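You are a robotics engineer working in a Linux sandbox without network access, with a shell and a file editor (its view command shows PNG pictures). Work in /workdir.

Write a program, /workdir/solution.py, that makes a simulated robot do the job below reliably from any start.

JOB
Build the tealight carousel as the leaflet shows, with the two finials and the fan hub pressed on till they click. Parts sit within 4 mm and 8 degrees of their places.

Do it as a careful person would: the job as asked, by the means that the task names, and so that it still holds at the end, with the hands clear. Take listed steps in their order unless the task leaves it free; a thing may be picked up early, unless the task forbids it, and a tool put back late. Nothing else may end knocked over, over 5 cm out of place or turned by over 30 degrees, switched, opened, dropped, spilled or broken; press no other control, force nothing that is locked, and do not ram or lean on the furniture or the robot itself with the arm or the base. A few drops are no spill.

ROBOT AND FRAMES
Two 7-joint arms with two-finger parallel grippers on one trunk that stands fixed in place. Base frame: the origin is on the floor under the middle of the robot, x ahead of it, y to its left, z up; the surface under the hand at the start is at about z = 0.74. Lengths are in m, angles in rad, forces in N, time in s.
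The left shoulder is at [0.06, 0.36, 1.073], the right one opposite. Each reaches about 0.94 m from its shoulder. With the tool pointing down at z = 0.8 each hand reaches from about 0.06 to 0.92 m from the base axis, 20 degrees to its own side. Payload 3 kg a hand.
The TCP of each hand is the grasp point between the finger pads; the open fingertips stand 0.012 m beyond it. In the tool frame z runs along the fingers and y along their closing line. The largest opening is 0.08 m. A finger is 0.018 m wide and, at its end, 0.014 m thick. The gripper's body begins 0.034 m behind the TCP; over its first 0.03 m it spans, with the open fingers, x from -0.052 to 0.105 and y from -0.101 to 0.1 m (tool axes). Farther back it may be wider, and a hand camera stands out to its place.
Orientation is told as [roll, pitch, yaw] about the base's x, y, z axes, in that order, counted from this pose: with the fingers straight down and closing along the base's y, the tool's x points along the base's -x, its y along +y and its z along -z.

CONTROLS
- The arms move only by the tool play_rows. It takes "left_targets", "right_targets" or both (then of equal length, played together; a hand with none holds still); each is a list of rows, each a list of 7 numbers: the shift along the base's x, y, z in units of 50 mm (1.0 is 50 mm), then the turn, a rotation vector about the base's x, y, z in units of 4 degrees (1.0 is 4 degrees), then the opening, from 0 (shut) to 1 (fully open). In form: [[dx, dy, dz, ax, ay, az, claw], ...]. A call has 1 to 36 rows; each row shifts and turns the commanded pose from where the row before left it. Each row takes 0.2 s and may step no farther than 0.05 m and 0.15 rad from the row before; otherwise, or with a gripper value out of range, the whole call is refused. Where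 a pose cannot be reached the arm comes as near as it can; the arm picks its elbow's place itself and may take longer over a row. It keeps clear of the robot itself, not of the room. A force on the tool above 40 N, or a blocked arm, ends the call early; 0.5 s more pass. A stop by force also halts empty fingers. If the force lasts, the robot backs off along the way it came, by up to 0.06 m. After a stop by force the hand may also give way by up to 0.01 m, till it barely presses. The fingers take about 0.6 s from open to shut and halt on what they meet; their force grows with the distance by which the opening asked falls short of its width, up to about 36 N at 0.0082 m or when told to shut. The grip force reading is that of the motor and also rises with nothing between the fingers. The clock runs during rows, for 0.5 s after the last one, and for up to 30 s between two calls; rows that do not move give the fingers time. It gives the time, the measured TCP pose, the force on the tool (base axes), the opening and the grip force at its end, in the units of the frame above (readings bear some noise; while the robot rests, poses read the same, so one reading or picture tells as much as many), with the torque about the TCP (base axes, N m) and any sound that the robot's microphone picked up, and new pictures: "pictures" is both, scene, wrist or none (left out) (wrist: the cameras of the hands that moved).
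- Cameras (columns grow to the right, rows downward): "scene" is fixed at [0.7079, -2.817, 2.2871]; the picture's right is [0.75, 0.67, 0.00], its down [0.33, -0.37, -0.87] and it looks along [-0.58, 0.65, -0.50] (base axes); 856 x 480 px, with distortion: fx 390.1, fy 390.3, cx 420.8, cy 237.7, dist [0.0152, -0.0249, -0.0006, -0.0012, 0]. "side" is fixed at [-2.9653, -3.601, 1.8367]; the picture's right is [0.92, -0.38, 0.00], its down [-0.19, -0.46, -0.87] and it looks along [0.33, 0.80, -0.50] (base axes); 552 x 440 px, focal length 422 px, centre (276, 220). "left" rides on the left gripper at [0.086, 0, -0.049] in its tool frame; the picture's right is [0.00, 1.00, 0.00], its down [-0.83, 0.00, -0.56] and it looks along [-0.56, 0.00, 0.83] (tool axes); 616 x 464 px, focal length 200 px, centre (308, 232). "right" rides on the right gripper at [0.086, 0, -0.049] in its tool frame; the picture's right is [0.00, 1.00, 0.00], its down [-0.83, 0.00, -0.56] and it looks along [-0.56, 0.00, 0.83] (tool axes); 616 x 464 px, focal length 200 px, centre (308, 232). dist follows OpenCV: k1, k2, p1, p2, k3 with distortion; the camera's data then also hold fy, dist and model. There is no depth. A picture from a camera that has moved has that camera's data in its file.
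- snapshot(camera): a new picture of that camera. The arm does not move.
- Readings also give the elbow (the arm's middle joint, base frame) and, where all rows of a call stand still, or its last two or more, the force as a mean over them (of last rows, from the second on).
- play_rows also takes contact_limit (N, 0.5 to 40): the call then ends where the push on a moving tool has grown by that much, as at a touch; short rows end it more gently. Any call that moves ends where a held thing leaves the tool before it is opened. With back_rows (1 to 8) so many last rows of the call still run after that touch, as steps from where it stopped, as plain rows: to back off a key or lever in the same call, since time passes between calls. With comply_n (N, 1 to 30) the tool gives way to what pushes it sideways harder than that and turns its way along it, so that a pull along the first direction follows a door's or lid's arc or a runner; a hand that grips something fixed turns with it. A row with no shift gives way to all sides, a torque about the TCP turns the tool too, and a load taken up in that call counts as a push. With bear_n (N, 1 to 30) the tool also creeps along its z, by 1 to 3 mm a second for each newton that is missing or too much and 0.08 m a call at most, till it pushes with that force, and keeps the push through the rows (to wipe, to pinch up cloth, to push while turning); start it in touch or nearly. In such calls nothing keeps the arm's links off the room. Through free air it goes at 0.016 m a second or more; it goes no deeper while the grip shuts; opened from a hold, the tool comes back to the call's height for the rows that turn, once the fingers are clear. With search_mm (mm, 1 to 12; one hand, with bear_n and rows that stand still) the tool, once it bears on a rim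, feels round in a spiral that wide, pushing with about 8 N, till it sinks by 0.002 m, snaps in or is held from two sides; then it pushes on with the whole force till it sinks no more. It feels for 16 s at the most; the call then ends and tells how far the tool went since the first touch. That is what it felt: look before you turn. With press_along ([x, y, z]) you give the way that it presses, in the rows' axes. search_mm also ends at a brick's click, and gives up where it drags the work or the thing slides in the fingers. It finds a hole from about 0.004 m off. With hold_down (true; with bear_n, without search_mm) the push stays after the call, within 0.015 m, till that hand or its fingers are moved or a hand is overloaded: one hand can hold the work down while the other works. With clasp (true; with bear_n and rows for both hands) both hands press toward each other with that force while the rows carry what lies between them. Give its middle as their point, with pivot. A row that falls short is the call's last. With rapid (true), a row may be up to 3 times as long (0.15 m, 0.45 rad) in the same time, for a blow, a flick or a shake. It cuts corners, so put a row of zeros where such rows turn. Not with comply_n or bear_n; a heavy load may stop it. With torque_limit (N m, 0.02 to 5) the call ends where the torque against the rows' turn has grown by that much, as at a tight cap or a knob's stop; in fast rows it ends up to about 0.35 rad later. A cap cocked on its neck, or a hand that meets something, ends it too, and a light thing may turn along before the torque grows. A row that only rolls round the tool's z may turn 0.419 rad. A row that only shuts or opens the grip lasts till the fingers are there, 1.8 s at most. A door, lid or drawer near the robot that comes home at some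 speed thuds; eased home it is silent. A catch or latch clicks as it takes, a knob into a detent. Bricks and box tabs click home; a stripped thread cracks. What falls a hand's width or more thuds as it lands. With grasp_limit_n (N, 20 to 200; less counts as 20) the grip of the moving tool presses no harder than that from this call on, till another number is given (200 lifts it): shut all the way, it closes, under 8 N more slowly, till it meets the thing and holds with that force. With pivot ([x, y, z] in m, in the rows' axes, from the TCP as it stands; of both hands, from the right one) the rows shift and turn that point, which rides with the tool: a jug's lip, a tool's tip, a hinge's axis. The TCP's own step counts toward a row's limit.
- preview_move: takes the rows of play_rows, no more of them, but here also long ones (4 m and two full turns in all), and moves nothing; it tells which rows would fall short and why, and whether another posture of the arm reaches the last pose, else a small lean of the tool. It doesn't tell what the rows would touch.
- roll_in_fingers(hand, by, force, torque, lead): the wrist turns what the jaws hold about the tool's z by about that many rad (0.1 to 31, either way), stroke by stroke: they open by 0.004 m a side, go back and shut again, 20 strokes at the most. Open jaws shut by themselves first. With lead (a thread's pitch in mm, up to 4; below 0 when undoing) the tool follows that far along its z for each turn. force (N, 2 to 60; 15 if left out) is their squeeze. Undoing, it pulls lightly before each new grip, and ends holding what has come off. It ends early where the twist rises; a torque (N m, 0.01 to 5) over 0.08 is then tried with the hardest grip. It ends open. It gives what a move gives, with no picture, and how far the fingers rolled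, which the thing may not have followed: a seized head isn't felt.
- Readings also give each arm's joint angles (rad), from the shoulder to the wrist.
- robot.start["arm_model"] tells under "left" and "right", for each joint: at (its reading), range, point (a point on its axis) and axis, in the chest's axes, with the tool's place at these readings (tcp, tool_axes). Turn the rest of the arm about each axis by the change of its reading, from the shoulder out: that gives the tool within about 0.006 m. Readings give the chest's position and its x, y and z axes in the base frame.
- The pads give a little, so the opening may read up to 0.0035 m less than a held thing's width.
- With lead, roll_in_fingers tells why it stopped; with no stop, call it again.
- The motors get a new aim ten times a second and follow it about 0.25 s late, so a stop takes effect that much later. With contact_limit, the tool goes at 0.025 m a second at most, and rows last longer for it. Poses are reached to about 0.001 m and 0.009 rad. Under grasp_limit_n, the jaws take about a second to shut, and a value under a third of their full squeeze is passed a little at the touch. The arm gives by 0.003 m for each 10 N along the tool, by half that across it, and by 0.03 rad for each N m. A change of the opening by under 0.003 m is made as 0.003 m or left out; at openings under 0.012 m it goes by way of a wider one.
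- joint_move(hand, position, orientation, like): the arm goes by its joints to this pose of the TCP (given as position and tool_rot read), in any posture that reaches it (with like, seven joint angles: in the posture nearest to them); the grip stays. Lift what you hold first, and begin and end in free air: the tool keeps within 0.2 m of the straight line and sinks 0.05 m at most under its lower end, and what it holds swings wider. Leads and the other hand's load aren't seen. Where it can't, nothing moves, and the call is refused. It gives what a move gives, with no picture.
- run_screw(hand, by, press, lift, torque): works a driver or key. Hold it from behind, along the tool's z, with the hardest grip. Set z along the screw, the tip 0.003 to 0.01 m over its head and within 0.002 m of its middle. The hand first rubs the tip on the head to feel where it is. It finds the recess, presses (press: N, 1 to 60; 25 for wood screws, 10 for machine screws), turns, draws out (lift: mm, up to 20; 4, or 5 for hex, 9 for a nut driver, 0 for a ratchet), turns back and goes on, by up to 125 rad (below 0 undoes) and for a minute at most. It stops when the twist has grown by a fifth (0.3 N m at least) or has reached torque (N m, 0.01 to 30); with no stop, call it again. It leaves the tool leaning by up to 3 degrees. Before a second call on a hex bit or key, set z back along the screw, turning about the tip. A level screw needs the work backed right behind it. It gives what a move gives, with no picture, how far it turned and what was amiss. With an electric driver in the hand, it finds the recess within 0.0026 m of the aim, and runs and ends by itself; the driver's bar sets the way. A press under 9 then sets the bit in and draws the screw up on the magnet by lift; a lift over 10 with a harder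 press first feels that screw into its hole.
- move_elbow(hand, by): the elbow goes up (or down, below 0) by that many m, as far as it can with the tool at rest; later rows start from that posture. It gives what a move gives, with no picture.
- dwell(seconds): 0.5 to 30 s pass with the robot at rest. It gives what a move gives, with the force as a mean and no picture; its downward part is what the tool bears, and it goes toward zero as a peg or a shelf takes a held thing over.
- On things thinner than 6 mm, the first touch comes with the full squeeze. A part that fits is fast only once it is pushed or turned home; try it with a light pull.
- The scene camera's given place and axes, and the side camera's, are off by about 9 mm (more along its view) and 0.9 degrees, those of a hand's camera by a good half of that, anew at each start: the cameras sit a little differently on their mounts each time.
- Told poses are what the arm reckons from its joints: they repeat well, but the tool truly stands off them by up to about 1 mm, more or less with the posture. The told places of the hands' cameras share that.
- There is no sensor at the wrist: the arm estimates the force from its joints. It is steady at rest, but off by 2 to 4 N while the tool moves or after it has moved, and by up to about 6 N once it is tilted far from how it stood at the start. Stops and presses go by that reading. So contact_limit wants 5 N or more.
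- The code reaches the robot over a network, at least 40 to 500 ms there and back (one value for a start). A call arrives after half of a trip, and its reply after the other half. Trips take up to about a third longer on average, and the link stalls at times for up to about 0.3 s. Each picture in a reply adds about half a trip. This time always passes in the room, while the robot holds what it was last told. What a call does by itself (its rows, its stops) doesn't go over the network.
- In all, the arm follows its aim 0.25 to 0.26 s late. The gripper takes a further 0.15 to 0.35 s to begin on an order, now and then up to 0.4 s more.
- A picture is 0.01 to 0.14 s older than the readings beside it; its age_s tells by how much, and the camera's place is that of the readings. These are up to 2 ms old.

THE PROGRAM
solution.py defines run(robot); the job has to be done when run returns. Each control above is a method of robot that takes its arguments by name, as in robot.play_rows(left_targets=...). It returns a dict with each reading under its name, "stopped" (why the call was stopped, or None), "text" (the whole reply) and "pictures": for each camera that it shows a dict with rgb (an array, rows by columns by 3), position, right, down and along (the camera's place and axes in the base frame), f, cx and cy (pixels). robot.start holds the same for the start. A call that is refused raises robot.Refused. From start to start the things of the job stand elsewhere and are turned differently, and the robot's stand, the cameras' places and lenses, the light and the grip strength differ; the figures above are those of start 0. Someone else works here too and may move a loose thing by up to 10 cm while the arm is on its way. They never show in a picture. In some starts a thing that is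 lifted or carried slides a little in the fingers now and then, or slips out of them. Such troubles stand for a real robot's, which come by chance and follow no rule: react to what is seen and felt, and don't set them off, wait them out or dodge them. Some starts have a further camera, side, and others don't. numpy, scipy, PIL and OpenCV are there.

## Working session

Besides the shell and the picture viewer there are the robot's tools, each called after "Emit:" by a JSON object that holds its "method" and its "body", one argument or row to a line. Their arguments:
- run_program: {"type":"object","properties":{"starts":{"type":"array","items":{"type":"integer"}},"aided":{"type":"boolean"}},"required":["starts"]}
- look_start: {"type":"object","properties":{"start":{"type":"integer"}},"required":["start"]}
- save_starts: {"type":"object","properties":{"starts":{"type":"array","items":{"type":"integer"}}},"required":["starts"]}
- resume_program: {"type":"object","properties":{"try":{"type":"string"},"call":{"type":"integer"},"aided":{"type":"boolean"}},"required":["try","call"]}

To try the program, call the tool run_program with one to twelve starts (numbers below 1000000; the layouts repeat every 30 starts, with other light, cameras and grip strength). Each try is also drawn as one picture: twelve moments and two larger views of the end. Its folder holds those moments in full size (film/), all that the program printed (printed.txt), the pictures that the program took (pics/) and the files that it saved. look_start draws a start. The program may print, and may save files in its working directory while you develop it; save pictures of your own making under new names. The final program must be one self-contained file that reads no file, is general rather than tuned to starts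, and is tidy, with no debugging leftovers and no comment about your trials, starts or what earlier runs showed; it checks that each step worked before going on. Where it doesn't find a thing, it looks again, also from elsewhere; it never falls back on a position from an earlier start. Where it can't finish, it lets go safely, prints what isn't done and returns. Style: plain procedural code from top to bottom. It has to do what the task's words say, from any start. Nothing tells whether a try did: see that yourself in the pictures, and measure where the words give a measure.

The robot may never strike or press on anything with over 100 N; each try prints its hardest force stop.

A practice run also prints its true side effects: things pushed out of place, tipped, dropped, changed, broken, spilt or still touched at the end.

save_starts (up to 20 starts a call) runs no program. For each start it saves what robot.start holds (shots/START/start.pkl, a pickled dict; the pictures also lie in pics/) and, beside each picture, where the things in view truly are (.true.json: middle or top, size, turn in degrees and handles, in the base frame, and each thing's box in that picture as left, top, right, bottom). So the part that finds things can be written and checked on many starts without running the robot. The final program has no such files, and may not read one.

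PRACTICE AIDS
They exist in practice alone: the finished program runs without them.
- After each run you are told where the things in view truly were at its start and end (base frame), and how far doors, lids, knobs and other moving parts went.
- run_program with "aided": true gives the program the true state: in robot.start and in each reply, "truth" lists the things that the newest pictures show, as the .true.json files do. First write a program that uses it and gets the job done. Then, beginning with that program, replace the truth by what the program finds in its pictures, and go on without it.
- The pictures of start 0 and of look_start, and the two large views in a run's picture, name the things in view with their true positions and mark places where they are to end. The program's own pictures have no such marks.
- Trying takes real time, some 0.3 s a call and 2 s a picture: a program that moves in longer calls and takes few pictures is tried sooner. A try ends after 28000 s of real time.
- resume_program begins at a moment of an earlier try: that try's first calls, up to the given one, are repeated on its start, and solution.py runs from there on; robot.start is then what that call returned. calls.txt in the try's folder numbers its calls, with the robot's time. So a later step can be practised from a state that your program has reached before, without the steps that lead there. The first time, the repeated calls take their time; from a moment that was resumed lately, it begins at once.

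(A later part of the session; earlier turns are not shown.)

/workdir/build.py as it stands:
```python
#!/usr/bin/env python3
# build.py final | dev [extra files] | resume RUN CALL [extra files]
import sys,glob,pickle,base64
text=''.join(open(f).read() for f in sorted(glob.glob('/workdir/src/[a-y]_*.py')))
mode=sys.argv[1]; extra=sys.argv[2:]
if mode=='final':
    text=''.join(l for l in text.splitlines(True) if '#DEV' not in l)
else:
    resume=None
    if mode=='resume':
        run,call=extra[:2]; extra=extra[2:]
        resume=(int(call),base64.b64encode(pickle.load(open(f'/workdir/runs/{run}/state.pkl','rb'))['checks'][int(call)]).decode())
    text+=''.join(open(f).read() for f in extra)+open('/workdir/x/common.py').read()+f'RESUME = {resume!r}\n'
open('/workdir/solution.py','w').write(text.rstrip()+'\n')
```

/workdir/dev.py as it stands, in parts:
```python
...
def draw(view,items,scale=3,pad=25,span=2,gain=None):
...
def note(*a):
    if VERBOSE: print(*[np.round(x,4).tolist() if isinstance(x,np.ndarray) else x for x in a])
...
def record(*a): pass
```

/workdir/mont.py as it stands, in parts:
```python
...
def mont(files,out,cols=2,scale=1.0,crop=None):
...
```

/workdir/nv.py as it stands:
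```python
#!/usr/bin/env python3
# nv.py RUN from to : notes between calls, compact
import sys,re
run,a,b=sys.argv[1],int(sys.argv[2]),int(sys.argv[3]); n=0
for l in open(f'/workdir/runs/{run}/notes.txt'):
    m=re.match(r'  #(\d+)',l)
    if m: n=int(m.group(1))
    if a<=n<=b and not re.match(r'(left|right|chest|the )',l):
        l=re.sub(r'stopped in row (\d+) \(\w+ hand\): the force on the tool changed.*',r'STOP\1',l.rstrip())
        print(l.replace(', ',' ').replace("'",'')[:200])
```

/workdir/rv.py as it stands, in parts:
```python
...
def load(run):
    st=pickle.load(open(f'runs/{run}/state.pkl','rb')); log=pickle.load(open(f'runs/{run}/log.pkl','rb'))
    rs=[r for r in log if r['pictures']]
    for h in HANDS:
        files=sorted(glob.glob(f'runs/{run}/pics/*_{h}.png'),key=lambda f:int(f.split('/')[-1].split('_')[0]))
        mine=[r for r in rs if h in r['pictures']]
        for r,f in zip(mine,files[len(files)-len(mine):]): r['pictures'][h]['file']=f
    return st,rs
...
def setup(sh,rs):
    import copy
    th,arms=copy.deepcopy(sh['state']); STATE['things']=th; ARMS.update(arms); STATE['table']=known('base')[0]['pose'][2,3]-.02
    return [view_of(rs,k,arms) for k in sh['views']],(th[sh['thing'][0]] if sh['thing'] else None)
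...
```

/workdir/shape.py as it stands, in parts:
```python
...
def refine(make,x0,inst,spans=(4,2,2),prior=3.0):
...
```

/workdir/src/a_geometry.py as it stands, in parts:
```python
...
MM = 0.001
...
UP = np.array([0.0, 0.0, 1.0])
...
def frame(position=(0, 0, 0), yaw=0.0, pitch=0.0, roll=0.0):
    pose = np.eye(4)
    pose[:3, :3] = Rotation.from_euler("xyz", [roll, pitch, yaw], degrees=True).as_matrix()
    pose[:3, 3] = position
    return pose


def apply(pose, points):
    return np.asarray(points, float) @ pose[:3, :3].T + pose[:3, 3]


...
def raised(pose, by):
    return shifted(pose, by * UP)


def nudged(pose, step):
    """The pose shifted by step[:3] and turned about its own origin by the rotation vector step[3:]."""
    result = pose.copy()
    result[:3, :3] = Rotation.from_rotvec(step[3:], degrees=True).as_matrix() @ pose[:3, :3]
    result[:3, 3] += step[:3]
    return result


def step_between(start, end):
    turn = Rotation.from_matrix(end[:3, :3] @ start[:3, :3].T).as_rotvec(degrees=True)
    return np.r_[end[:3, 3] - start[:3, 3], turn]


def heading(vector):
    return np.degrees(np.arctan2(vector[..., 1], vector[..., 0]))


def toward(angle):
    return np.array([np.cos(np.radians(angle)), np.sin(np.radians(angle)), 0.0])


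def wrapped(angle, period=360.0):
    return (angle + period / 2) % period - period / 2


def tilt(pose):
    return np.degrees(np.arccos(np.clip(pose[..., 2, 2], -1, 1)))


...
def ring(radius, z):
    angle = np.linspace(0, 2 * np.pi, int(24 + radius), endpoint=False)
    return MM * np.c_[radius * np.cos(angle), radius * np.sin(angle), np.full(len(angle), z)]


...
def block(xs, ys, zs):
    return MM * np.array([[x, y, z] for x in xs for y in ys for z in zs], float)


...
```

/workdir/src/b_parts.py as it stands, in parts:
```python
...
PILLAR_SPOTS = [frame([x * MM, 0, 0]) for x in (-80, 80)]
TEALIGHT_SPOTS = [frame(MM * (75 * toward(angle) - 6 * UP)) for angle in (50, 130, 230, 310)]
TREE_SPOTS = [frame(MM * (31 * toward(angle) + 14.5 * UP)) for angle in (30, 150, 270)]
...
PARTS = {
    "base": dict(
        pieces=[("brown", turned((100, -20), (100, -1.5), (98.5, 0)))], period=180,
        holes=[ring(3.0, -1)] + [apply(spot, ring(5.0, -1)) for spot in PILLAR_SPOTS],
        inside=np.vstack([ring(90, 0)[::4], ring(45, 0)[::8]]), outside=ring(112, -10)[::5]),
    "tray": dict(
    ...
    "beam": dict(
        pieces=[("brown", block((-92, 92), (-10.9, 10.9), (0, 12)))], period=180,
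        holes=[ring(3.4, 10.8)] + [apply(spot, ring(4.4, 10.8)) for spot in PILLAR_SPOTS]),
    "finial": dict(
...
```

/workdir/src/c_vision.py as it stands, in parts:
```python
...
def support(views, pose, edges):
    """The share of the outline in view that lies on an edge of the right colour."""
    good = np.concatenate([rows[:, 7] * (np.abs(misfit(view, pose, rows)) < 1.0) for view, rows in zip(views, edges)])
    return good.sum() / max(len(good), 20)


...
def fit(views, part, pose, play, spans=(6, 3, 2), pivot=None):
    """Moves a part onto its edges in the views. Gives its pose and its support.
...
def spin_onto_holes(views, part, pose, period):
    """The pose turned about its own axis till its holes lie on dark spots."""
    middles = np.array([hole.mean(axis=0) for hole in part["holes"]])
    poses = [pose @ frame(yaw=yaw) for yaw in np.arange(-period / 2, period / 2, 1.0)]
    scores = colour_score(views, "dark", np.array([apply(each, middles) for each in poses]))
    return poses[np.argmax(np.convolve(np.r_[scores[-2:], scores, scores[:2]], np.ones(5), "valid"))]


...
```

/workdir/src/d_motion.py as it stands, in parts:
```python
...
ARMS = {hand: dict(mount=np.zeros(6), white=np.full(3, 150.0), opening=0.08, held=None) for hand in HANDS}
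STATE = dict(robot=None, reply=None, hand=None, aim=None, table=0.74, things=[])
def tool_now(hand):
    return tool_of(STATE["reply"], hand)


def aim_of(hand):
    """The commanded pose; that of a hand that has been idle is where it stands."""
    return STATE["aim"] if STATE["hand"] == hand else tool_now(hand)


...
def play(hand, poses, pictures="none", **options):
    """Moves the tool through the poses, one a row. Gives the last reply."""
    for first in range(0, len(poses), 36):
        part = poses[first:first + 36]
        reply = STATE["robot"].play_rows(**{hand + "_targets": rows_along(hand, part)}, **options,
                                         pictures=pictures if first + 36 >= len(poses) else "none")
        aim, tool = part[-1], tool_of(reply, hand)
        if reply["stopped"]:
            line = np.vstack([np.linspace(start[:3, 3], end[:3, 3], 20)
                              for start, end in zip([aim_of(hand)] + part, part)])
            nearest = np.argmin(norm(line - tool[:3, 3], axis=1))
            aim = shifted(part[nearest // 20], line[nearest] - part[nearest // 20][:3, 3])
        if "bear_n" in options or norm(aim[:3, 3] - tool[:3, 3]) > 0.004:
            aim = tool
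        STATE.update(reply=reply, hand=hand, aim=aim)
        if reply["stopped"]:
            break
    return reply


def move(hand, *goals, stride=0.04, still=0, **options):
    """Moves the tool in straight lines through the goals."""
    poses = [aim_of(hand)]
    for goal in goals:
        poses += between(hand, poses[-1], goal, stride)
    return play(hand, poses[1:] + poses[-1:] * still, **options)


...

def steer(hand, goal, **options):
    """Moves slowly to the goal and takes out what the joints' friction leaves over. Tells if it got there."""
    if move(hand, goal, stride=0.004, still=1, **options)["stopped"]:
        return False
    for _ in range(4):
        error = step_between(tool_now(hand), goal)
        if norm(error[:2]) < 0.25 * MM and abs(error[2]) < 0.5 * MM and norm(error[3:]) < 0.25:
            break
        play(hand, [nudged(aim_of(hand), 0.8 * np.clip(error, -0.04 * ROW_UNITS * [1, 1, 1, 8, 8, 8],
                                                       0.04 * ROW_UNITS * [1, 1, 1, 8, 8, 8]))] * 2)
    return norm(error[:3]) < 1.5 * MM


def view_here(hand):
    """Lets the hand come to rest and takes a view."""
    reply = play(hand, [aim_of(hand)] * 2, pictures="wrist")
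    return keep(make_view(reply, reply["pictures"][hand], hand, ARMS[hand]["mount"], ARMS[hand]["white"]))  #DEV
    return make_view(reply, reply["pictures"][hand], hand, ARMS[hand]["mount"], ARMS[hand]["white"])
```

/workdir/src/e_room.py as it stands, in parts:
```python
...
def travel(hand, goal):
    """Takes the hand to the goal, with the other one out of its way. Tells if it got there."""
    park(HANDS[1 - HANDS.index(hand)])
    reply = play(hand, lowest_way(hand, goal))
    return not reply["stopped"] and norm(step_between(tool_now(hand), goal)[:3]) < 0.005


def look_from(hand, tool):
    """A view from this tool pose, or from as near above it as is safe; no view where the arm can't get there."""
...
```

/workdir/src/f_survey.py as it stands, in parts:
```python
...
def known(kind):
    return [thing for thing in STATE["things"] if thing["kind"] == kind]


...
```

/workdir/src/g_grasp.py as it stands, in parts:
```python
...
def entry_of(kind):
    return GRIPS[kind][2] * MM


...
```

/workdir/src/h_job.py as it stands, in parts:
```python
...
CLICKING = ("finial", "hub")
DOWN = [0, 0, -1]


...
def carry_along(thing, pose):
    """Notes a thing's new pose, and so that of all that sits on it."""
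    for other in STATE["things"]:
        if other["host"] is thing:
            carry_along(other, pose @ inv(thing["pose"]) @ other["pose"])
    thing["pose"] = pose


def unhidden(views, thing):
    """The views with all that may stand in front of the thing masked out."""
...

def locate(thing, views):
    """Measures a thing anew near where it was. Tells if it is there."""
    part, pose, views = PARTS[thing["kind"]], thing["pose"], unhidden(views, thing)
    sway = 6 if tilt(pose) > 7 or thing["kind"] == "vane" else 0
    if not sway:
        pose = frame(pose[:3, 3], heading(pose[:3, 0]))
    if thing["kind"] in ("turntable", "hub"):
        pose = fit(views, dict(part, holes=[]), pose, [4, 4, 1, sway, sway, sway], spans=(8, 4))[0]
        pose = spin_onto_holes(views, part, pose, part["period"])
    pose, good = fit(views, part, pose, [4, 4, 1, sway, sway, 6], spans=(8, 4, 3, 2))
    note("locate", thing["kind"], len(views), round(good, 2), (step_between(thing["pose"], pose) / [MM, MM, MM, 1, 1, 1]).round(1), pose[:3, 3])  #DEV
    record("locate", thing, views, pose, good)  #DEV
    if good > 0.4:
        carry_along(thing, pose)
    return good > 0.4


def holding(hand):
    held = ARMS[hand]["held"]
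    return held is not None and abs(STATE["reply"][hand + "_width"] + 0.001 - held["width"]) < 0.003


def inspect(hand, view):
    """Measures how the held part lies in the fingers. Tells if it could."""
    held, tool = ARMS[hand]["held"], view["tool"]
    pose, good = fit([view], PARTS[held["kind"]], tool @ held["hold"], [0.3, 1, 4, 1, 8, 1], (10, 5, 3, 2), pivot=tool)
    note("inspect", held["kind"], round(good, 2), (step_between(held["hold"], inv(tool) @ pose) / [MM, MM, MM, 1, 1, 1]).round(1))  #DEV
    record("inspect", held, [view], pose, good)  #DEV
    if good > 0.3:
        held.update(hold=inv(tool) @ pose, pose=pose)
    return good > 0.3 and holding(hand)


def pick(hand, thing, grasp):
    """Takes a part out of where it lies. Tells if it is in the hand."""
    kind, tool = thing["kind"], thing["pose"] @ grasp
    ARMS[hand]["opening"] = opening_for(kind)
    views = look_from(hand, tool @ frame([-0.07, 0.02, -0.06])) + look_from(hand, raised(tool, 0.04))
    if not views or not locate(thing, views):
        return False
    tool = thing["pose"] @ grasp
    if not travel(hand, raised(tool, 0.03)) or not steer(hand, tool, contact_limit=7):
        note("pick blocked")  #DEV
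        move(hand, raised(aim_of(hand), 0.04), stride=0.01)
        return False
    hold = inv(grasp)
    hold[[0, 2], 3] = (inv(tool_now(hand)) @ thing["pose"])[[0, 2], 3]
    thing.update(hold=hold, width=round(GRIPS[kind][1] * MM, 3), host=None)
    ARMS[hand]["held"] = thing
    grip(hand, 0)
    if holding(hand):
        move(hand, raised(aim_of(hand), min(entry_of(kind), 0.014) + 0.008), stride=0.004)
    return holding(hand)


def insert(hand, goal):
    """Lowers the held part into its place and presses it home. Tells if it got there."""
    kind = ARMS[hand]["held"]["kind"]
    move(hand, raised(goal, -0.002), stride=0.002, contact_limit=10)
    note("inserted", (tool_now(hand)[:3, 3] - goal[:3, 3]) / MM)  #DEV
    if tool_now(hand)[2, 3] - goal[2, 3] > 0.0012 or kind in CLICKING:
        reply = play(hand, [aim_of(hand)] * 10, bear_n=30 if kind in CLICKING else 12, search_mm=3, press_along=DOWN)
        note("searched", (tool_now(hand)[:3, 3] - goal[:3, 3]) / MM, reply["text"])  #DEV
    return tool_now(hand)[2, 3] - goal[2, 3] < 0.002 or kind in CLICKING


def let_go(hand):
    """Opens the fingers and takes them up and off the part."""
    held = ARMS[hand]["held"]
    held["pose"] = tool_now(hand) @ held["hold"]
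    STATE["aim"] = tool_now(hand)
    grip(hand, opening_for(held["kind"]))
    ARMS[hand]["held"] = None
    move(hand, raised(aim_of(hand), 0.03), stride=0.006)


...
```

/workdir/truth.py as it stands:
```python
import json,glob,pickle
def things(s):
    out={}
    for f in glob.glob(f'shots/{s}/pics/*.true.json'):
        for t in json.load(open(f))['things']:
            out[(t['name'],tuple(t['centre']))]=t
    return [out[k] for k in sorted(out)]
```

View /workdir/v/r.png

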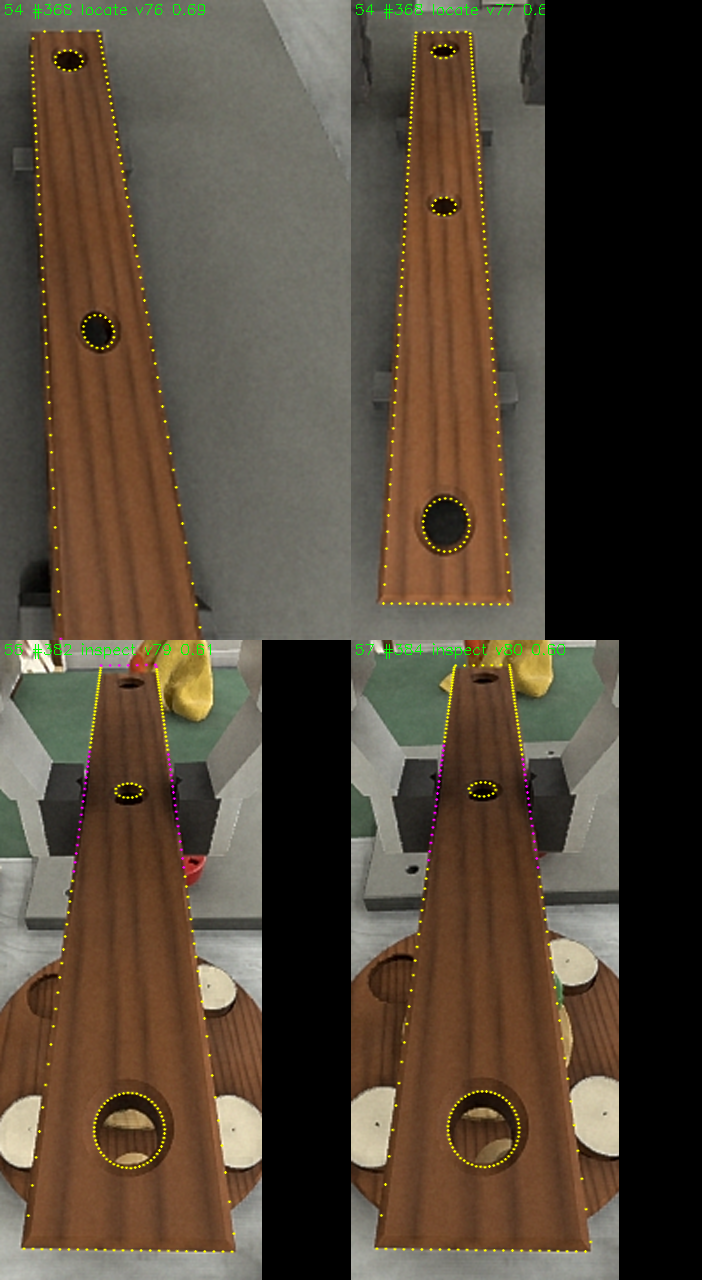

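```bash
cd /workdir; cat shape.py | head -70; python3 - <<'E'
from truth import things
seen=set()
for t in things(1)+things(10):
    if t['name'] not in seen: seen.add(t['name']); print({k:v for k,v in t.items() if k not in('box',)})
E
```

```text
from dev import *
def hulls(view,part,pose):
    out=[]
    for c in [c for _,c in part['pieces']]+part['holes']+([part['face']] if 'face' in part else []):
        px=project(view,apply(pose,c)); o=cv2.convexHull(px.astype('f4'),returnPoints=False)[:,0]
        b=px[o]; s=np.roll(b,-1,0)-b; L=np.linalg.norm(s,axis=1); k=L>1e-6
        out.append((b[k],s[k][:,::-1]*[1,-1]/L[k,None]))
    return out
def sd(H,p): return np.array([((p[:,None]-b)*n).sum(2).max(1) for b,n in H])
def refine(make,x0,inst,spans=(4,2,2),prior=3.0):
    "inst: list of dict(views,pose,play)"
    x=np.array(x0,float);n=len(x)
    F=[np.eye(6)[:,np.array(i['play'])>0]*(np.array(i['play'])*[MM,MM,MM,1,1,1])[:,None] for i in inst]
    for i in inst: i['pose']=fit(i['views'],make(*x),i['pose'],i['play'],i.get('spans',(8,4,2)))[0]
    for span in spans:
        part=make(*x);Js=[];rs=[]
        m=n+sum(f.shape[1] for f in F);col=n
        for i,f in zip(inst,F):
            for v in i['views']:
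                E=find_edges(v,part,i['pose'],span);E=E[E[:,7]>.2]
                if len(E)<5: continue
                H=hulls(v,part,i['pose']); which=np.abs(sd(H,project(v,apply(i['pose'],E[:,:3])))).argmin(0)
                g=lambda P,T:sd(hulls(v,P,T),E[:,3:5])[which,np.arange(len(E))]
                r=g(part,i['pose']);J=np.zeros((len(E),m))
                for k in range(n): J[:,k]=(g(make(*(x+.05*np.eye(n)[k])),i['pose'])-r)/.05
                for k in range(f.shape[1]): J[:,col+k]=(g(part,nudged(i['pose'],f[:,k]*.02))-r)/.02
                Js.append(J*E[:,7:]);rs.append(r*E[:,7])
            col+=f.shape[1]
        J=np.vstack(Js);r=np.concatenate(rs);d=np.zeros(m)
        for it in range(10):
            w=1/(1+((r+J@d)/(span/4))**2)
            P=np.diag(np.r_[np.full(n,1/prior**2),np.ones(m-n)]); A=J.T@(J*w[:,None])+P
            d=np.linalg.solve(A,-J.T@(w*r)-P@np.r_[x-x0,np.zeros(m-n)])
        x+=d[:n];col=n
        for i,f in zip(inst,F): i['pose']=nudged(i['pose'],f@d[col:col+f.shape[1]]);col+=f.shape[1]
    print(' x',x,'\n sd',np.sqrt(np.diag(np.linalg.inv(A)))[:n]*.5,'rms',np.median(abs(r+J@d)).round(2),len(r))
    return x
def old(run):
    L=loadrun(run); W={'left':[110.7,107.4,99.8],'right':[146,148.7,140.3]}
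    M={h:(lambda m:np.r_[m[:3],np.degrees(m[3:6])])(pickle.load(open(f'cal0_{h}_mix.pkl','rb'))) for h in HANDS}
    return L,M,W
{'name': 'carousel base', 'centre': [0.694, 0.152, 0.75], 'size': [0.2, 0.2, 0.02], 'yaw': -89.0, 'tilt': 0, 'foot_top_z': [0.74, 0.76]}
{'name': 'carousel turntable', 'centre': [0.72, -0.165, 0.817], 'size': [0.096, 0.096, 0.146], 'yaw': -90.0, 'tilt': 0, 'foot_top_z': [0.744, 0.89]}
{'name': 'cream tealight', 'centre': [0.495, 0.353, 0.766], 'size': [0.038, 0.038, 0.016], 'yaw': -175.0, 'tilt': 0, 'foot_top_z': [0.758, 0.774]}
{'name': 'cross beam', 'centre': [0.638, 0.383, 0.772], 'size': [0.186, 0.024, 0.012], 'yaw': 0.0, 'tilt': 0, 'foot_top_z': [0.766, 0.778]}
{'name': 'fan vane', 'centre': [0.518, 0.479, 0.775], 'size': [0.103, 0.039, 0.027], 'yaw': 90.0, 'tilt': 3, 'foot_top_z': [0.758, 0.791]}
{'name': 'green wooden tree', 'centre': [0.553, -0.267, 0.768], 'size': [0.024, 0.024, 0.056], 'yaw': -49.0, 'tilt': 0, 'foot_top_z': [0.74, 0.796]}
{'name': 'turned pillar', 'centre': [0.75, -0.063, 0.808], 'size': [0.018, 0.017, 0.129], 'yaw': -90.0, 'tilt': 0, 'foot_top_z': [0.744, 0.873]}
```

```bash
cd /workdir; cat > t11.py <<'E'
from rv import *
import shape
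def insts(runs,kind,tags=('locate','inspect'),play=(3,3,3,3,3,3),pick=lambda sh:True):
    out=[]
    for run in runs:
        st,rs=load(run)
        for sh in st['shots']:
            if sh['kind']==kind and sh['tag'] in tags and pick(sh):
                views,thing=setup(sh,rs)
                if sh['tag']=='locate': views=unhidden(views,thing)
                out.append(dict(views=views,pose=sh['pose'],play=play,sh=sh))
    return out
if __name__=='__main__':
    I=insts(['011_start1','011_start10'],'beam')
    def make(L,W,c,r0,r1,z0,z1,X):
        return dict(pieces=[("brown",np.vstack([block((-L,L),(-W,W),(c,12-c)),block((c-L,L-c),(c-W,W-c),(0,12))]))],holes=[ring(3,z0)*[r0/3,r0/3,1]]+[ring(4,z1)*[r1/4,r1/4,1]+[s*X*MM,0,0] for s in(-1,1)])
    f=lambda W,c,r0,r1,z0,z1,L:make(L,W,c,r0,r1,z0,z1,80)
    x=shape.refine(f,[12,1,3.4,4.4,10.8,10.8,93],I,spans=(4,3,2,2))
    for i in I: print(i['sh']['tag'],i['pose'][:3,3]*1000,(step_between(i['sh']['pose'],i['pose'])/[MM,MM,MM,1,1,1]))
    mont([draw(v,[(f(*x),i['pose'])],600,15) for i in I[:3] for v in i['views']],'v/r.png',4)
E
python3 t11.py
```

```text
 x [11.86  1.76  3.47  4.39 10.05 10.   92.89] 
 sd [0.03 0.24 0.04 0.02 0.17 0.21 0.04] rms 0.21 1299
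locate [637.01 382.81 766.48] [ 0.87 -0.23 -0.59 -0.81 -0.29 -0.23]
inspect [695.27 151.59 921.8 ] [-0.1  -0.66 -1.91  0.21  1.07 -0.08]
inspect [695.96 151.22 897.68] [-0.29 -0.76 -1.21 -0.3   1.14 -0.14]
locate [436.74 333.93 767.24] [ 0.91 -0.63 -0.34 -3.93 -0.15 -0.12]
inspect [427.62 110.49 922.84] [ 0.96  0.58 -1.63  1.09 -7.01 -0.1 ]
inspect [428.5  107.4  898.01] [ 0.3  -0.94 -2.55  0.14  0.22 -0.05]
```

View /workdir/v/r.png

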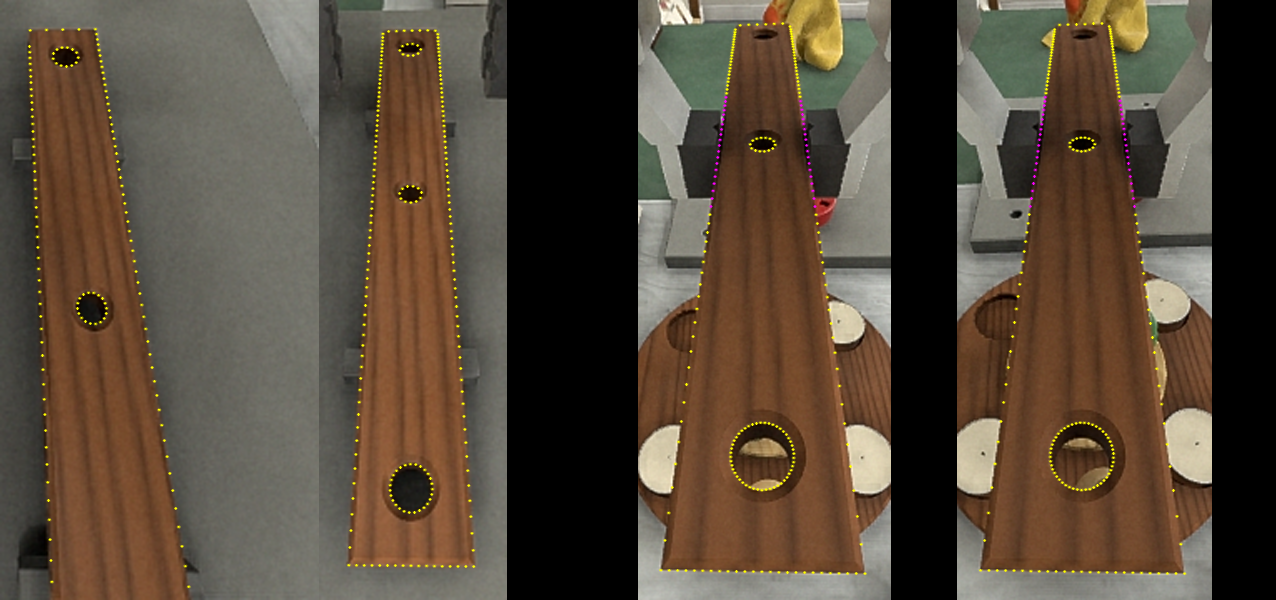

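```bash
cd /workdir; python3 - <<'E'
def sub(p,a,b):
    p='/workdir/src/'+p; s=open(p).read(); assert a in s,(p,a); open(p,'w').write(s.replace(a,b))
def cut(p,a,b,new):
    p='/workdir/src/'+p; s=open(p).read(); i=s.index(a); j=s.index(b,i) if b else len(s); open(p,'w').write(s[:i]+new+s[j:])
sub('b_parts.py','''        pieces=[("brown", block((-92, 92), (-10.9, 10.9), (0, 12)))], period=180,
        holes=[ring(3.4, 10.8)] + [apply(spot, ring(4.4, 10.8)) for spot in PILLAR_SPOTS]),''','''        pieces=[("brown", np.vstack([block((-93, 93), (-11.9, 11.9), (1.4, 10.6)),
                                     block((-91.6, 91.6), (-10.5, 10.5), (0, 12))]))],
        holes=[ring(3.5, 10.3)] + [apply(spot, ring(4.4, 10.3)) for spot in PILLAR_SPOTS], period=180),''')
sub('b_parts.py','toward(angle) - 6 * UP','toward(angle) - 7 * UP')
sub('g_grasp.py','38, 6)','38, 7)'); sub('g_grasp.py','22, 36)','24, 36)')
sub('d_motion.py','''        if "bear_n" in options or norm(aim[:3, 3] - tool[:3, 3]) > 0.004:
            aim = tool
''','''        error = step_between(aim, tool)
        aim = nudged(aim, error * (1 if norm(error[:3]) > 1.3 * MM or norm(error[3:]) > 0.7 else 0.3))
''')
cut('d_motion.py','def steer','def view_here','')
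cut('h_job.py','def locate','def holding','''def measure(views, kind, pose, play, pivot=None):
    """Fits a part to the views from a pose that is nearly right. Gives its pose and its support."""
    part = PARTS[kind]
    if kind in ("turntable", "hub"):
        pose = fit(views, dict(part, holes=[]), pose, play, (8, 4), pivot)[0]
        pose = spin_onto_holes(views, part, pose, part["period"])
    return fit(views, part, pose, play, (8, 5, 3, 2), pivot)


def locate(thing, views):
    """Measures a thing anew near where it was. Tells if it is there."""
    kind, pose = thing["kind"], thing["pose"]
    sway = 6 if tilt(pose) > 7 or kind in ("vane", "pillar", "turntable") else 0
    spin = 0 if kind == "base" and all(pillar["host"] for pillar in known("pillar")) else 6
    start = pose if sway else frame(pose[:3, 3], heading(pose[:3, 0]))
    pose, good = measure(unhidden(views, thing), kind, start, [4, 4, 1, sway, sway, spin])
    note("locate", thing["kind"], len(views), round(good, 2), (step_between(thing["pose"], pose) / [MM, MM, MM, 1, 1, 1]).round(1), pose[:3, 3], "tilt %.1f" % tilt(pose))  #DEV
    record("locate", thing, views, pose, good)  #DEV
    if good > 0.4:
        carry_along(thing, pose)
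    return good > 0.4


''')
sub('h_job.py','''fit([view], PARTS[held["kind"]], tool @ held["hold"], [0.3, 1, 4, 1, 8, 1], (10, 5, 3, 2), pivot=tool)''','''measure([view], held["kind"], tool @ held["hold"], [0.3, 1, 4, 1, 8, 1], tool)''')
sub('h_job.py','''not steer(hand, tool, contact_limit=7):''','''move(hand, tool, stride=0.005, contact_limit=7)["stopped"]:''')
cut('h_job.py','def insert','def let_go','''def press(hand, force, rows, **options):
    play(hand, [aim_of(hand)] * rows, bear_n=force, press_along=[0, 0, -1], **options)


def insert(hand, goal):
    """Lowers the held part into its place and presses it home. Tells if it got there."""
    kind = ARMS[hand]["held"]["kind"]
    force = 30 if kind in CLICKING else 12
    press(hand, force, 30 if kind == "beam" else 18)
    note("inserted", kind, (tool_now(hand)[:3, 3] - goal[:3, 3]) / MM)  #DEV
    if tool_now(hand)[2, 3] - goal[2, 3] > 0.0025 and kind not in CLICKING:
        press(hand, force, 10, search_mm=3)
        note("searched", (tool_now(hand)[:3, 3] - goal[:3, 3]) / MM)  #DEV
    return tool_now(hand)[2, 3] - goal[2, 3] < 0.0025 or kind in CLICKING


''')
sub('h_job.py','''DOWN = [0, 0, -1]\n''','')
sub('h_job.py','''    STATE["aim"] = tool_now(hand)\n''','')
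cut('h_job.py','def put','def run','''def sight_place(kind, host, spot, views):
    """Measures where the held part has to go; None if what it goes on is not there."""
    if kind != "beam":
        return host["pose"] @ spot if locate(host, views) else None
    if not all([locate(thing, views) for thing in known("pillar") + known("turntable")]):
        return None
    first, second = (apply(pillar["pose"], 112 * MM * UP) for pillar in known("pillar"))
    yaw = heading((host["pose"] @ spot)[:, 0])
    note("pins", first, second, "tip", apply(known("turntable")[0]["pose"], 0.13 * UP), norm(first - second))  #DEV
    return frame((first + second) / 2 - 16 * MM * UP, yaw + wrapped(heading(second - first) - yaw, 180))


def put(hand, target):
    """Fits the held part in its place. Tells if it sits there."""
    thing, host, place = ARMS[hand]["held"], target["host"], target["pose"]
    kind, spot, entry = thing["kind"], inv(host["pose"]) @ place, entry_of(thing["kind"])
    views = look_from(hand, raised(place, entry) @ inv(thing["hold"]) @ frame([-0.05, 0.04, -0.035]))
    for above in (0.03, 0.007):
        if not travel(hand, raised(place, entry + above) @ inv(thing["hold"])):
            return False
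        views.append(view_here(hand))
        place = sight_place(kind, host, spot, views) if inspect(hand, views[-1]) else None
        if place is None:
            return False
    goal = place @ inv(thing["hold"])
    move(hand, raised(goal, entry + 0.003), stride=0.01, still=1)
    note("over", (step_between(goal, tool_now(hand)) / [MM, MM, MM, 1, 1, 1]).round(1))  #DEV
    if not insert(hand, goal):
        return False
    let_go(hand)
    thing["host"] = host
    return locate(thing, [view_here(hand)])


''')
E
cat > ed.py <<'E'
def sub(p,a,b):
    p='/workdir/src/'+p; s=open(p).read(); assert a in s,(p,a); open(p,'w').write(s.replace(a,b))
def cut(p,a,b,new):
    p='/workdir/src/'+p; s=open(p).read(); i=s.index(a); j=s.index(b,i) if b else len(s); open(p,'w').write(s[:i]+new+s[j:])
E
./build.py dev
```

```text
(no output)
```

Emit:
{"method": "run_program", "body": {
  "starts": [1,10]
}}

```text
start 1: the program ran to its end; ended at 240 s after 113 calls; force stops 0; side effects: none; picture: runs/013_start1/film.png
truly, at the start (base frame, m): carousel base middle [0.694, 0.152, 0.75], turned -89.0 degrees; carousel turntable middle [0.72, -0.165, 0.817], turned -90.0 degrees; green wooden tree middle [0.603, -0.1, 0.778], turned -90.0 degrees; green wooden tree middle [0.603, -0.153, 0.778], turned -90.0 degrees; green wooden tree middle [0.553, -0.267, 0.768], turned -49.0 degrees; turned pillar middle [0.75, -0.007, 0.808], turned -90.0 degrees; turned pillar middle [0.75, -0.063, 0.808], turned -90.0 degrees; cross beam middle [0.638, 0.383, 0.772], turned 0.0 degrees; fan vane middle [0.518, 0.479, 0.775], turned 90.0 degrees; fan vane middle [0.566, 0.479, 0.775], turned 90.0 degrees; fan vane middle [0.614, 0.479, 0.775], turned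 90.0 degrees; fan vane middle [0.662, 0.479, 0.775], turned 90.0 degrees; fan vane middle [0.71, 0.479, 0.775], turned 90.0 degrees; fan vane middle [0.758, 0.479, 0.775], turned 90.0 degrees; cream tealight middle [0.495, 0.353, 0.766], turned -175.0 degrees; cream tealight middle [0.607, 0.275, 0.759], turned 0.0 degrees
truly, at the end (base frame, m): carousel base middle [0.694, 0.152, 0.75], turned -89.0 degrees; carousel turntable middle [0.692, 0.153, 0.819], turned -92.0 degrees; green wooden tree middle [0.603, -0.1, 0.778], turned -90.0 degrees; green wooden tree middle [0.603, -0.153, 0.778], turned -90.0 degrees; green wooden tree middle [0.662, 0.154, 0.793], turned 44.0 degrees; turned pillar middle [0.75, -0.007, 0.808], turned -90.0 degrees; turned pillar middle [0.75, -0.063, 0.808], turned -90.0 degrees; cross beam middle [0.638, 0.383, 0.772], turned 0.0 degrees; fan vane middle [0.518, 0.479, 0.775], turned 90.0 degrees; fan vane middle [0.566, 0.479, 0.775], turned 90.0 degrees; fan vane middle [0.614, 0.479, 0.775], turned 90.0 degrees; fan vane middle [0.662, 0.479, 0.775], turned 90.0 degrees; fan vane middle [0.71, 0.479, 0.775], turned 90.0 degrees; fan vane middle [0.758, 0.479, 0.775], turned 90.0 degrees; cream tealight middle [0.495, 0.353, 0.766], turned -175.0 degrees; cream tealight middle [0.607, 0.275, 0.759], turned 0.0 degrees
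no plan tealight
failed tree

start 10: the program ran to its end; ended at 177 s after 79 calls; force stops 0; side effects: carousel rotor is still touched; picture: runs/013_start10/film.png
truly, at the start (base frame, m): carousel base middle [0.428, 0.109, 0.75], turned -81.0 degrees; carousel turntable middle [0.52, -0.215, 0.817], turned -90.0 degrees; green wooden tree middle [0.339, -0.319, 0.768], turned 128.0 degrees; green wooden tree middle [0.403, -0.203, 0.778], turned -90.0 degrees; green wooden tree middle [0.403, -0.256, 0.778], turned -90.0 degrees; turned pillar middle [0.55, -0.057, 0.808], turned -90.0 degrees; turned pillar middle [0.55, -0.113, 0.808], turned -90.0 degrees; cross beam middle [0.437, 0.335, 0.772], turned 0.0 degrees; fan vane middle [0.316, 0.43, 0.775], turned 90.0 degrees; fan vane middle [0.364, 0.43, 0.775], turned 90.0 degrees; fan vane middle [0.412, 0.431, 0.775], turned 90.0 degrees; fan vane middle [0.46, 0.431, 0.775], turned 90.0 degrees; fan vane middle [0.508, 0.431, 0.775], turned 90.0 degrees; fan vane middle [0.556, 0.431, 0.775], turned 90.0 degrees; cream tealight middle [0.269, 0.342, 0.759], turned 93.0 degrees; cream tealight middle [0.402, 0.274, 0.766], turned -90.0 degrees
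truly, at the end (base frame, m): carousel base middle [0.428, 0.109, 0.75], turned -81.0 degrees; carousel turntable middle [0.434, 0.088, 0.952], turned -81.0 degrees; green wooden tree middle [0.339, -0.319, 0.768], turned 128.0 degrees; green wooden tree middle [0.403, -0.203, 0.778], turned -90.0 degrees; green wooden tree middle [0.403, -0.256, 0.778], turned -90.0 degrees; turned pillar middle [0.55, -0.057, 0.808], turned -90.0 degrees; turned pillar middle [0.55, -0.113, 0.808], turned -90.0 degrees; cross beam middle [0.437, 0.335, 0.772], turned 0.0 degrees; fan vane middle [0.316, 0.43, 0.775], turned 90.0 degrees; fan vane middle [0.364, 0.43, 0.775], turned 90.0 degrees; fan vane middle [0.412, 0.431, 0.775], turned 90.0 degrees; fan vane middle [0.46, 0.431, 0.775], turned 90.0 degrees; fan vane middle [0.508, 0.431, 0.775], turned 90.0 degrees; fan vane middle [0.556, 0.431, 0.775], turned 90.0 degrees; cream tealight middle [0.269, 0.342, 0.759], turned 93.0 degrees; cream tealight middle [0.402, 0.274, 0.766], turned -90.0 degrees
no plan tealight
failed turntable
```

```bash
cd /workdir; ./nv.py 013_start1 60 113 | tail -48;  ./nv.py 013_start10 62 80 | tail -14; sed -n '/^def run/,$p' src/h_job.py | head -16
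```

```text
  #77 p r 6  t=165.7 [0.7197 -0.1657 0.8974] [-0.2 -8.4 59.9] F [0.9 0.2 -1.8] w 0.0055 31.8
  #79 p r 23  t=171.6 [0.665 0.1974 0.9318] [0.0 -8.2 61.0] F [1.0 -1.0 0.2] w 0.0055 31.8
  #80 p r 2  t=172.7 [0.6648 0.1972 0.9314] [0.1 -8.1 61.0] F [1.0 -0.9 0.0] w 0.0055 32.3   PIC24
  #81 p r 6  t=174.6 [0.6945 0.1522 0.9191] [0.1 -8.1 61.0] F [0.9 0.2 0.1] w 0.0055 32.1
  #82 p r 2  t=175.7 [0.6943 0.1522 0.9191] [0.1 -8.1 61.0] F [0.9 0.3 0.1] w 0.0055 32.5   PIC25
inspect turntable 0.94 [0.7 -0.1 -0.3 0.1 0.4 0.0]
locate base 2 0.99 [0.2 -0.3 -0.6 0.0 0.0 -0.2] [0.6943 0.1519 0.7591] tilt 0.0
  #83 p r 6  t=177.8 [0.6935 0.1519 0.895] [0.1 -8.0 60.5] F [0.0 0.3 -0.5] w 0.0055 32.3
  #84 p r 2  t=178.9 [0.6937 0.1517 0.8958] [0.1 -8.1 60.5] F [0.2 0.2 -0.4] w 0.0055 32.0   PIC26
inspect turntable 0.92 [-0.0 0.0 -0.3 -0.0 -0.2 0.1]
locate base 3 0.99 [-0.1 -0.1 0.1 0.0 0.0 0.0] [0.6942 0.1518 0.7592] tilt 0.0
  #85 p r 2  t=180.2 [0.6945 0.1523 0.8917] [0.1 -8.1 60.5] F [0.7 0.2 -0.5] w 0.0055 32.3
over [0.2 0.4 17.4 -0.1 0.1 -0.3]
  #86 p r 18 {bear_n: 12 press_along: [0 0 -1]} t=184.5 [0.6956 0.1531 0.8762] [0.0 -8.3 60.6] F [-0.6 0.1 11.1] w 0.0055 32.1
inserted turntable [1.2684 1.1594 1.9249]
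  #87 p r 2  t=186.2 [0.6954 0.1531 0.8763] [0.1 -8.3 60.6] F [0.4 0.7 0.2] w 0.0175 0.0
  #88 p r 6  t=188.1 [0.6947 0.1519 0.8977] [0.1 -8.3 60.6] F [0.9 0.4 -2.0] w 0.0175 0.0
  #89 p r 2  t=189.2 [0.6947 0.1519 0.8975] [0.1 -8.3 60.6] F [0.9 0.3 -2.0] w 0.0175 0.0   PIC27
locate turntable 1 0.86 [-1.9 -1.9 -0.1 0.1 0.1 0.3] [0.6937 0.1512 0.761] tilt 0.2
CHECKPOINT 89 tree real 84
choose tree 3.79 right [0.5542 -0.2654 0.77 60.0 15.0 -0.0] [0.6606 0.1519 0.7972 150.7148 14.8872 -0.1737]
  #93 p r 21  t=201.2 [0.5782 -0.184 0.8102] [0.0 15.1 60.4] F [0.1 0.6 0.1] w 0.0356 0.1
  #94 p r 2  t=202.3 [0.5783 -0.1837 0.8099] [0.0 15.0 60.4] F [0.1 0.6 -0.2] w 0.0356 0.1   PIC28
  #96 p r 8  t=204.9 [0.5539 -0.2652 0.8301] [0.0 15.0 59.9] F [0.3 0.6 -0.4] w 0.0356 0.1
  #97 p r 2  t=205.9 [0.554 -0.2652 0.83] [0.0 15.0 60.0] F [0.3 0.6 -0.3] w 0.0356 0.1   PIC29
locate tree 2 0.88 [-0.3 0.1 0.8 0.0 0.0 -1.9] [0.5528 -0.2674 0.749] tilt 0.0
  #98 p r 6  t=208.0 [0.5541 -0.2648 0.8011] [0.0 15.0 58.1] F [0.3 1.2 -1.1] w 0.0356 0.1
  #99 p r 7 {contact_limit: 7} t=210.1 [0.5539 -0.2658 0.771] [0.0 15.0 58.1] F [-0.2 1.1 0.3] w 0.0356 0.0
  #100 p r 2  t=211.5 [0.554 -0.2658 0.771] [0.0 15.0 58.1] F [-0.1 1.0 0.1] w 0.0224 32.3
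  #101 p r 5  t=213.2 [0.5535 -0.2653 0.7868] [0.0 15.0 58.1] F [0.0 -0.3 -0.3] w 0.0224 31.6
  #103 p r 18  t=218.0 [0.5911 0.1458 0.8268] [-0.2 14.8 150.7] F [0.3 0.7 0.2] w 0.0224 31.8
  #104 p r 2  t=219.0 [0.591 0.1455 0.8267] [-0.2 14.8 150.7] F [0.4 0.7 -0.1] w 0.0224 31.9   PIC30
  #105 p r 15  t=223.0 [0.6612 0.1522 0.8363] [-0.1 15.1 150.8] F [0.2 1.0 -1.2] w 0.0224 32.2
  #106 p r 2  t=224.1 [0.661 0.152 0.8358] [0.0 15.1 150.8] F [0.3 0.9 -1.5] w 0.0224 31.8   PIC31
inspect tree 0.67 [-0.3 0.2 -0.1 -0.4 -1.1 -0.1]
locate turntable 2 0.88 [-0.2 0.3 -0.1 -0.0 0.3 0.0] [0.6935 0.1515 0.7609] tilt 0.3
  #107 p r 14  t=227.9 [0.6613 0.1519 0.8128] [-0.5 16.0 150.6] F [-0.2 0.3 -1.0] w 0.0224 31.6
  #108 p r 2  t=229.0 [0.6612 0.1516 0.8124] [-0.5 16.0 150.6] F [-0.1 0.4 -1.3] w 0.0224 32.1   PIC32
inspect tree 0.68 [0.1 0.2 0.1 -0.1 0.1 -0.0]
locate turntable 3 0.88 [0.2 -0.0 -0.1 -0.2 0.1 0.1] [0.6937 0.1515 0.7609] tilt 0.4
  #109 p r 2  t=230.4 [0.6609 0.1522 0.8077] [-0.4 15.5 150.7] F [0.5 1.2 -1.5] w 0.0224 31.7
over [-0.3 -0.1 10.1 0.1 0.1 -0.1]
  #110 p r 18 {bear_n: 12 press_along: [0 0 -1]} t=234.7 [0.6607 0.1541 0.795] [-0.8 15.6 150.6] F [-4.0 -1.4 11.9] w 0.0224 31.8
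inserted tree [-0.5276 1.8263 -2.5506]
  #111 p r 2  t=236.7 [0.6607 0.1544 0.7946] [-0.8 15.7 150.6] F [0.7 0.0 0.5] w 0.0354 0.0
  #112 p r 6  t=238.6 [0.661 0.1526 0.8177] [-0.3 15.7 150.7] F [0.0 0.9 -0.3] w 0.0354 0.0
  #113 p r 2  t=239.6 [0.6609 0.1525 0.8175] [-0.3 15.7 150.7] F [0.0 0.9 -0.3] w 0.0354 0.0   PIC33
locate tree 1 0.35 [-0.5 0.5 -0.0 -0.4 -0.2 -0.0] [0.6619 0.1536 0.773] tilt 0.0
CHECKPOINT 64 turntable real 66
choose turntable 0.57 right [0.5195 -0.2148 0.8755 60.0 0.0 0.0] [0.4286 0.1088 0.8766 99.4573 0.0 0.0]
  #65 p l 31  t=150.1 [0.3292 0.5508 1.0503] [0.4 -0.1 0.0] F [-0.9 0.2 0.9] w 0.08 0.1  {head pan tilt: [0.204 0.951]}
  #69 p r 23  t=157.0 [0.5383 -0.1446 0.9352] [0.3 -0.4 60.0] F [0.5 0.9 0.2] w 0.0174 0.0  {head pan tilt: [0.204 0.951]}
  #70 p r 2  t=158.1 [0.5381 -0.1447 0.9354] [0.3 -0.4 60.0] F [0.5 0.9 -0.1] w 0.0174 0.0  {head pan tilt: [0.204 0.951]} PIC22
  #72 p r 7  t=160.6 [0.519 -0.2154 0.9257] [-0.1 0.0 60.1] F [0.8 0.6 -0.3] w 0.0174 0.1  {head pan tilt: [0.204 0.951]}
  #73 p r 2  t=161.7 [0.5189 -0.2153 0.9258] [-0.1 0.0 60.1] F [0.8 0.9 -0.2] w 0.0174 0.0  {head pan tilt: [0.204 0.951]} PIC23
locate turntable 2 0.95 [0.5 -0.5 -0.6 -0.0 -0.0 30.2] [0.5199 -0.2153 0.7583] tilt 0.0
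  #74 p r 9  t=164.5 [0.5195 -0.2153 0.9049] [0.0 0.0 90.2] F [0.4 -0.3 -0.1] w 0.0174 0.0  {head pan tilt: [0.204 0.951]}
  #75 p r 7 {contact_limit: 7} t=166.6 [0.5206 -0.2147 0.8744] [-0.1 0.0 90.2] F [-0.5 0.8 -0.5] w 0.0174 0.1  {head pan tilt: [0.204 0.951]}
  #76 p r 2  t=168.2 [0.5205 -0.2146 0.8744] [0.0 0.0 90.2] F [-0.7 0.7 -0.5] w 0.0056 31.1  {head pan tilt: [0.204 0.951]}
  #77 p r 6  t=170.1 [0.5199 -0.2148 0.8973] [-0.1 0.0 90.1] F [0.4 0.8 -2.3] w 0.0056 30.6  {head pan tilt: [0.204 0.951]}
  preview right hand would fall short: row 15 18 20 21 22 23 (row 15: the arm would meet the other arm; short by 0.022 m and 0.017 rad; no clear posture reaches the last pose from here; it does with t
  #79 p r 23  t=176.6 [0.4343 0.0885 1.0096] [0.0 0.1 99.0] F [1.3 -0.2 -2.3] w 0.0056 30.8  {right hand out of reach approached as far as the arm can: row 17 (row 17: the arm would meet the other arm
def run(robot):
    robot = Spy(robot)  #DEV
    STATE.update(robot=robot, reply=robot.start)
    if not restore(robot):  #DEV
        find_base()
        for hand in ("right", "left"):
            survey(hand, calibrate(hand))
    for kind in STEPS:
        while free_places(kind):
            checkpoint(kind)  #DEV
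            loose = sorted((thing for thing in known(kind) if thing["host"] is None), key=lambda thing: tilt(thing["pose"]))
            choice = plan(loose[0], free_places(kind)) if loose else None
            if not choice:
                print("no plan", kind)
                if kind == "tealight":
                    break
```

```bash
cd /workdir; python3 rv.py 013_start1 97-113 380 4; python3 - <<'E'
import pickle,numpy as np
for run in ('013_start10','011_start10','013_start1'):
    L=pickle.load(open(f'runs/{run}/log.pkl','rb'))
    for k in (0,3,63,64,65): 
        r=L[k]
        if 'left_elbow' in r: print(run,k+1,r['left_position'],r['left_elbow'],r['left_joint angles'])
L=pickle.load(open(f'runs/013_start10/log.pkl','rb'));print(L[77]['text']); 
import json
s=pickle.load(open('shots/10/start.pkl','rb'));print([ (j['range']) for j in s['arm_model']['left']['joints']] if 'joints' in s['arm_model']['left'] else s['arm_model']['left'])
E
```

```text
013_start10 1 [0.5167, 0.4319, 1.0623] [0.064, 0.359, 1.3999] [-0.171, -0.244, 0.016, 2.365, 0.005, 1.019, -0.161]
013_start10 4 [0.3291, 0.5498, 1.0504] [-0.079, 0.3258, 1.367] [-0.372, -0.698, -0.234, 2.752, -0.168, 1.077, -0.473]
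013_start10 64 [0.5759, 0.307, 0.9212] [0.1641, 0.121, 1.2701] [1.482, 0.869, -1.461, 2.239, 1.03, 1.093, -3.457]
013_start10 65 [0.3292, 0.5508, 1.0503] [0.2051, 0.0921, 1.1899] [1.302, 1.342, -2.162, 2.663, 0.942, 1.613, -1.447]
011_start10 1 [0.5167, 0.4319, 1.0623] [0.064, 0.359, 1.3999] [-0.171, -0.244, 0.016, 2.365, 0.005, 1.019, -0.161]
011_start10 4 [0.3289, 0.5501, 1.0503] [-0.079, 0.3258, 1.367] [-0.374, -0.698, -0.234, 2.754, -0.168, 1.077, -0.475]
011_start10 64 [0.5754, 0.3063, 0.9213] [0.162, 0.1139, 1.2621] [1.492, 0.906, -1.477, 2.241, 1.065, 1.112, -3.473]
013_start1 1 [0.4908, 0.366, 1.0096] [0.055, 0.3571, 1.4001] [-0.044, -0.271, 0.03, 2.538, 0.01, 0.874, -0.021]
013_start1 4 [0.3293, 0.5497, 1.0502] [-0.086, 0.3381, 1.365] [-0.309, -0.707, -0.291, 2.751, -0.213, 1.087, -0.433]
013_start1 64 [0.8405, 0.3501, 0.9908] [0.3609, 0.3921, 1.1951] [-0.241, 0.962, 0.517, 0.881, -0.424, 1.381, -2.724]
013_start1 65 [0.3308, 0.5493, 1.0504] [-0.008, 0.2281, 1.3639] [-0.927, -0.709, 0.305, 2.749, 0.22, 1.084, -0.798]
right hand would fall short: row 15, 18, 20, 21, 22, 23 (row 15: the arm would meet the other arm; short by 0.022 m and 0.017 rad; no clear posture reaches the last pose from here; it does with the tool turned by [-0.035, 0.262, 0.0] rad about the base axes)
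{'at': [-0.17174, -0.2447, 0.01518, 2.36562, 0.00489, 1.01857, -0.16022], 'range': [[-2.86234, 2.86234], [-1.72788, 1.72788], [-2.86234, 2.86234], [0.10472, 3.03687], [-2.86234, 2.86234], [-0.57596, 3.12414], [-3.64774, 2.07694]], 'point': [[0.06, 0.36, 0.0], [0.06, 0.36, 0.0], [-0.0154, 0.3469, 0.3066], [0.0636, 0.3594, 0.3266], [0.4295, 0.4178, 0.1961], [0.4295, 0.4178, 0.1961], [0.5166, 0.4318, 0.0893]], 'axis': [[0.0, 0.0, -1.0], [-0.1709, 0.9853, 0.0], [0.2387, 0.0414, -0.9702], [-0.1564, 0.9877, 0.0037], [-0.8416, -0.1352, 0.5229], [-0.1589, 0.9873, -0.0004], [-0.0021, 0.0001, 1.0]], 'slides': [False, False, False, False, False, False, False], 'tcp': [0.5168, 0.4317, -0.0107], 'tool_axes': [[-1.0, 0.0007, -0.0021], [0.0007, 1.0, -0.0001], [0.0021, -0.0001, -1.0]]}
```

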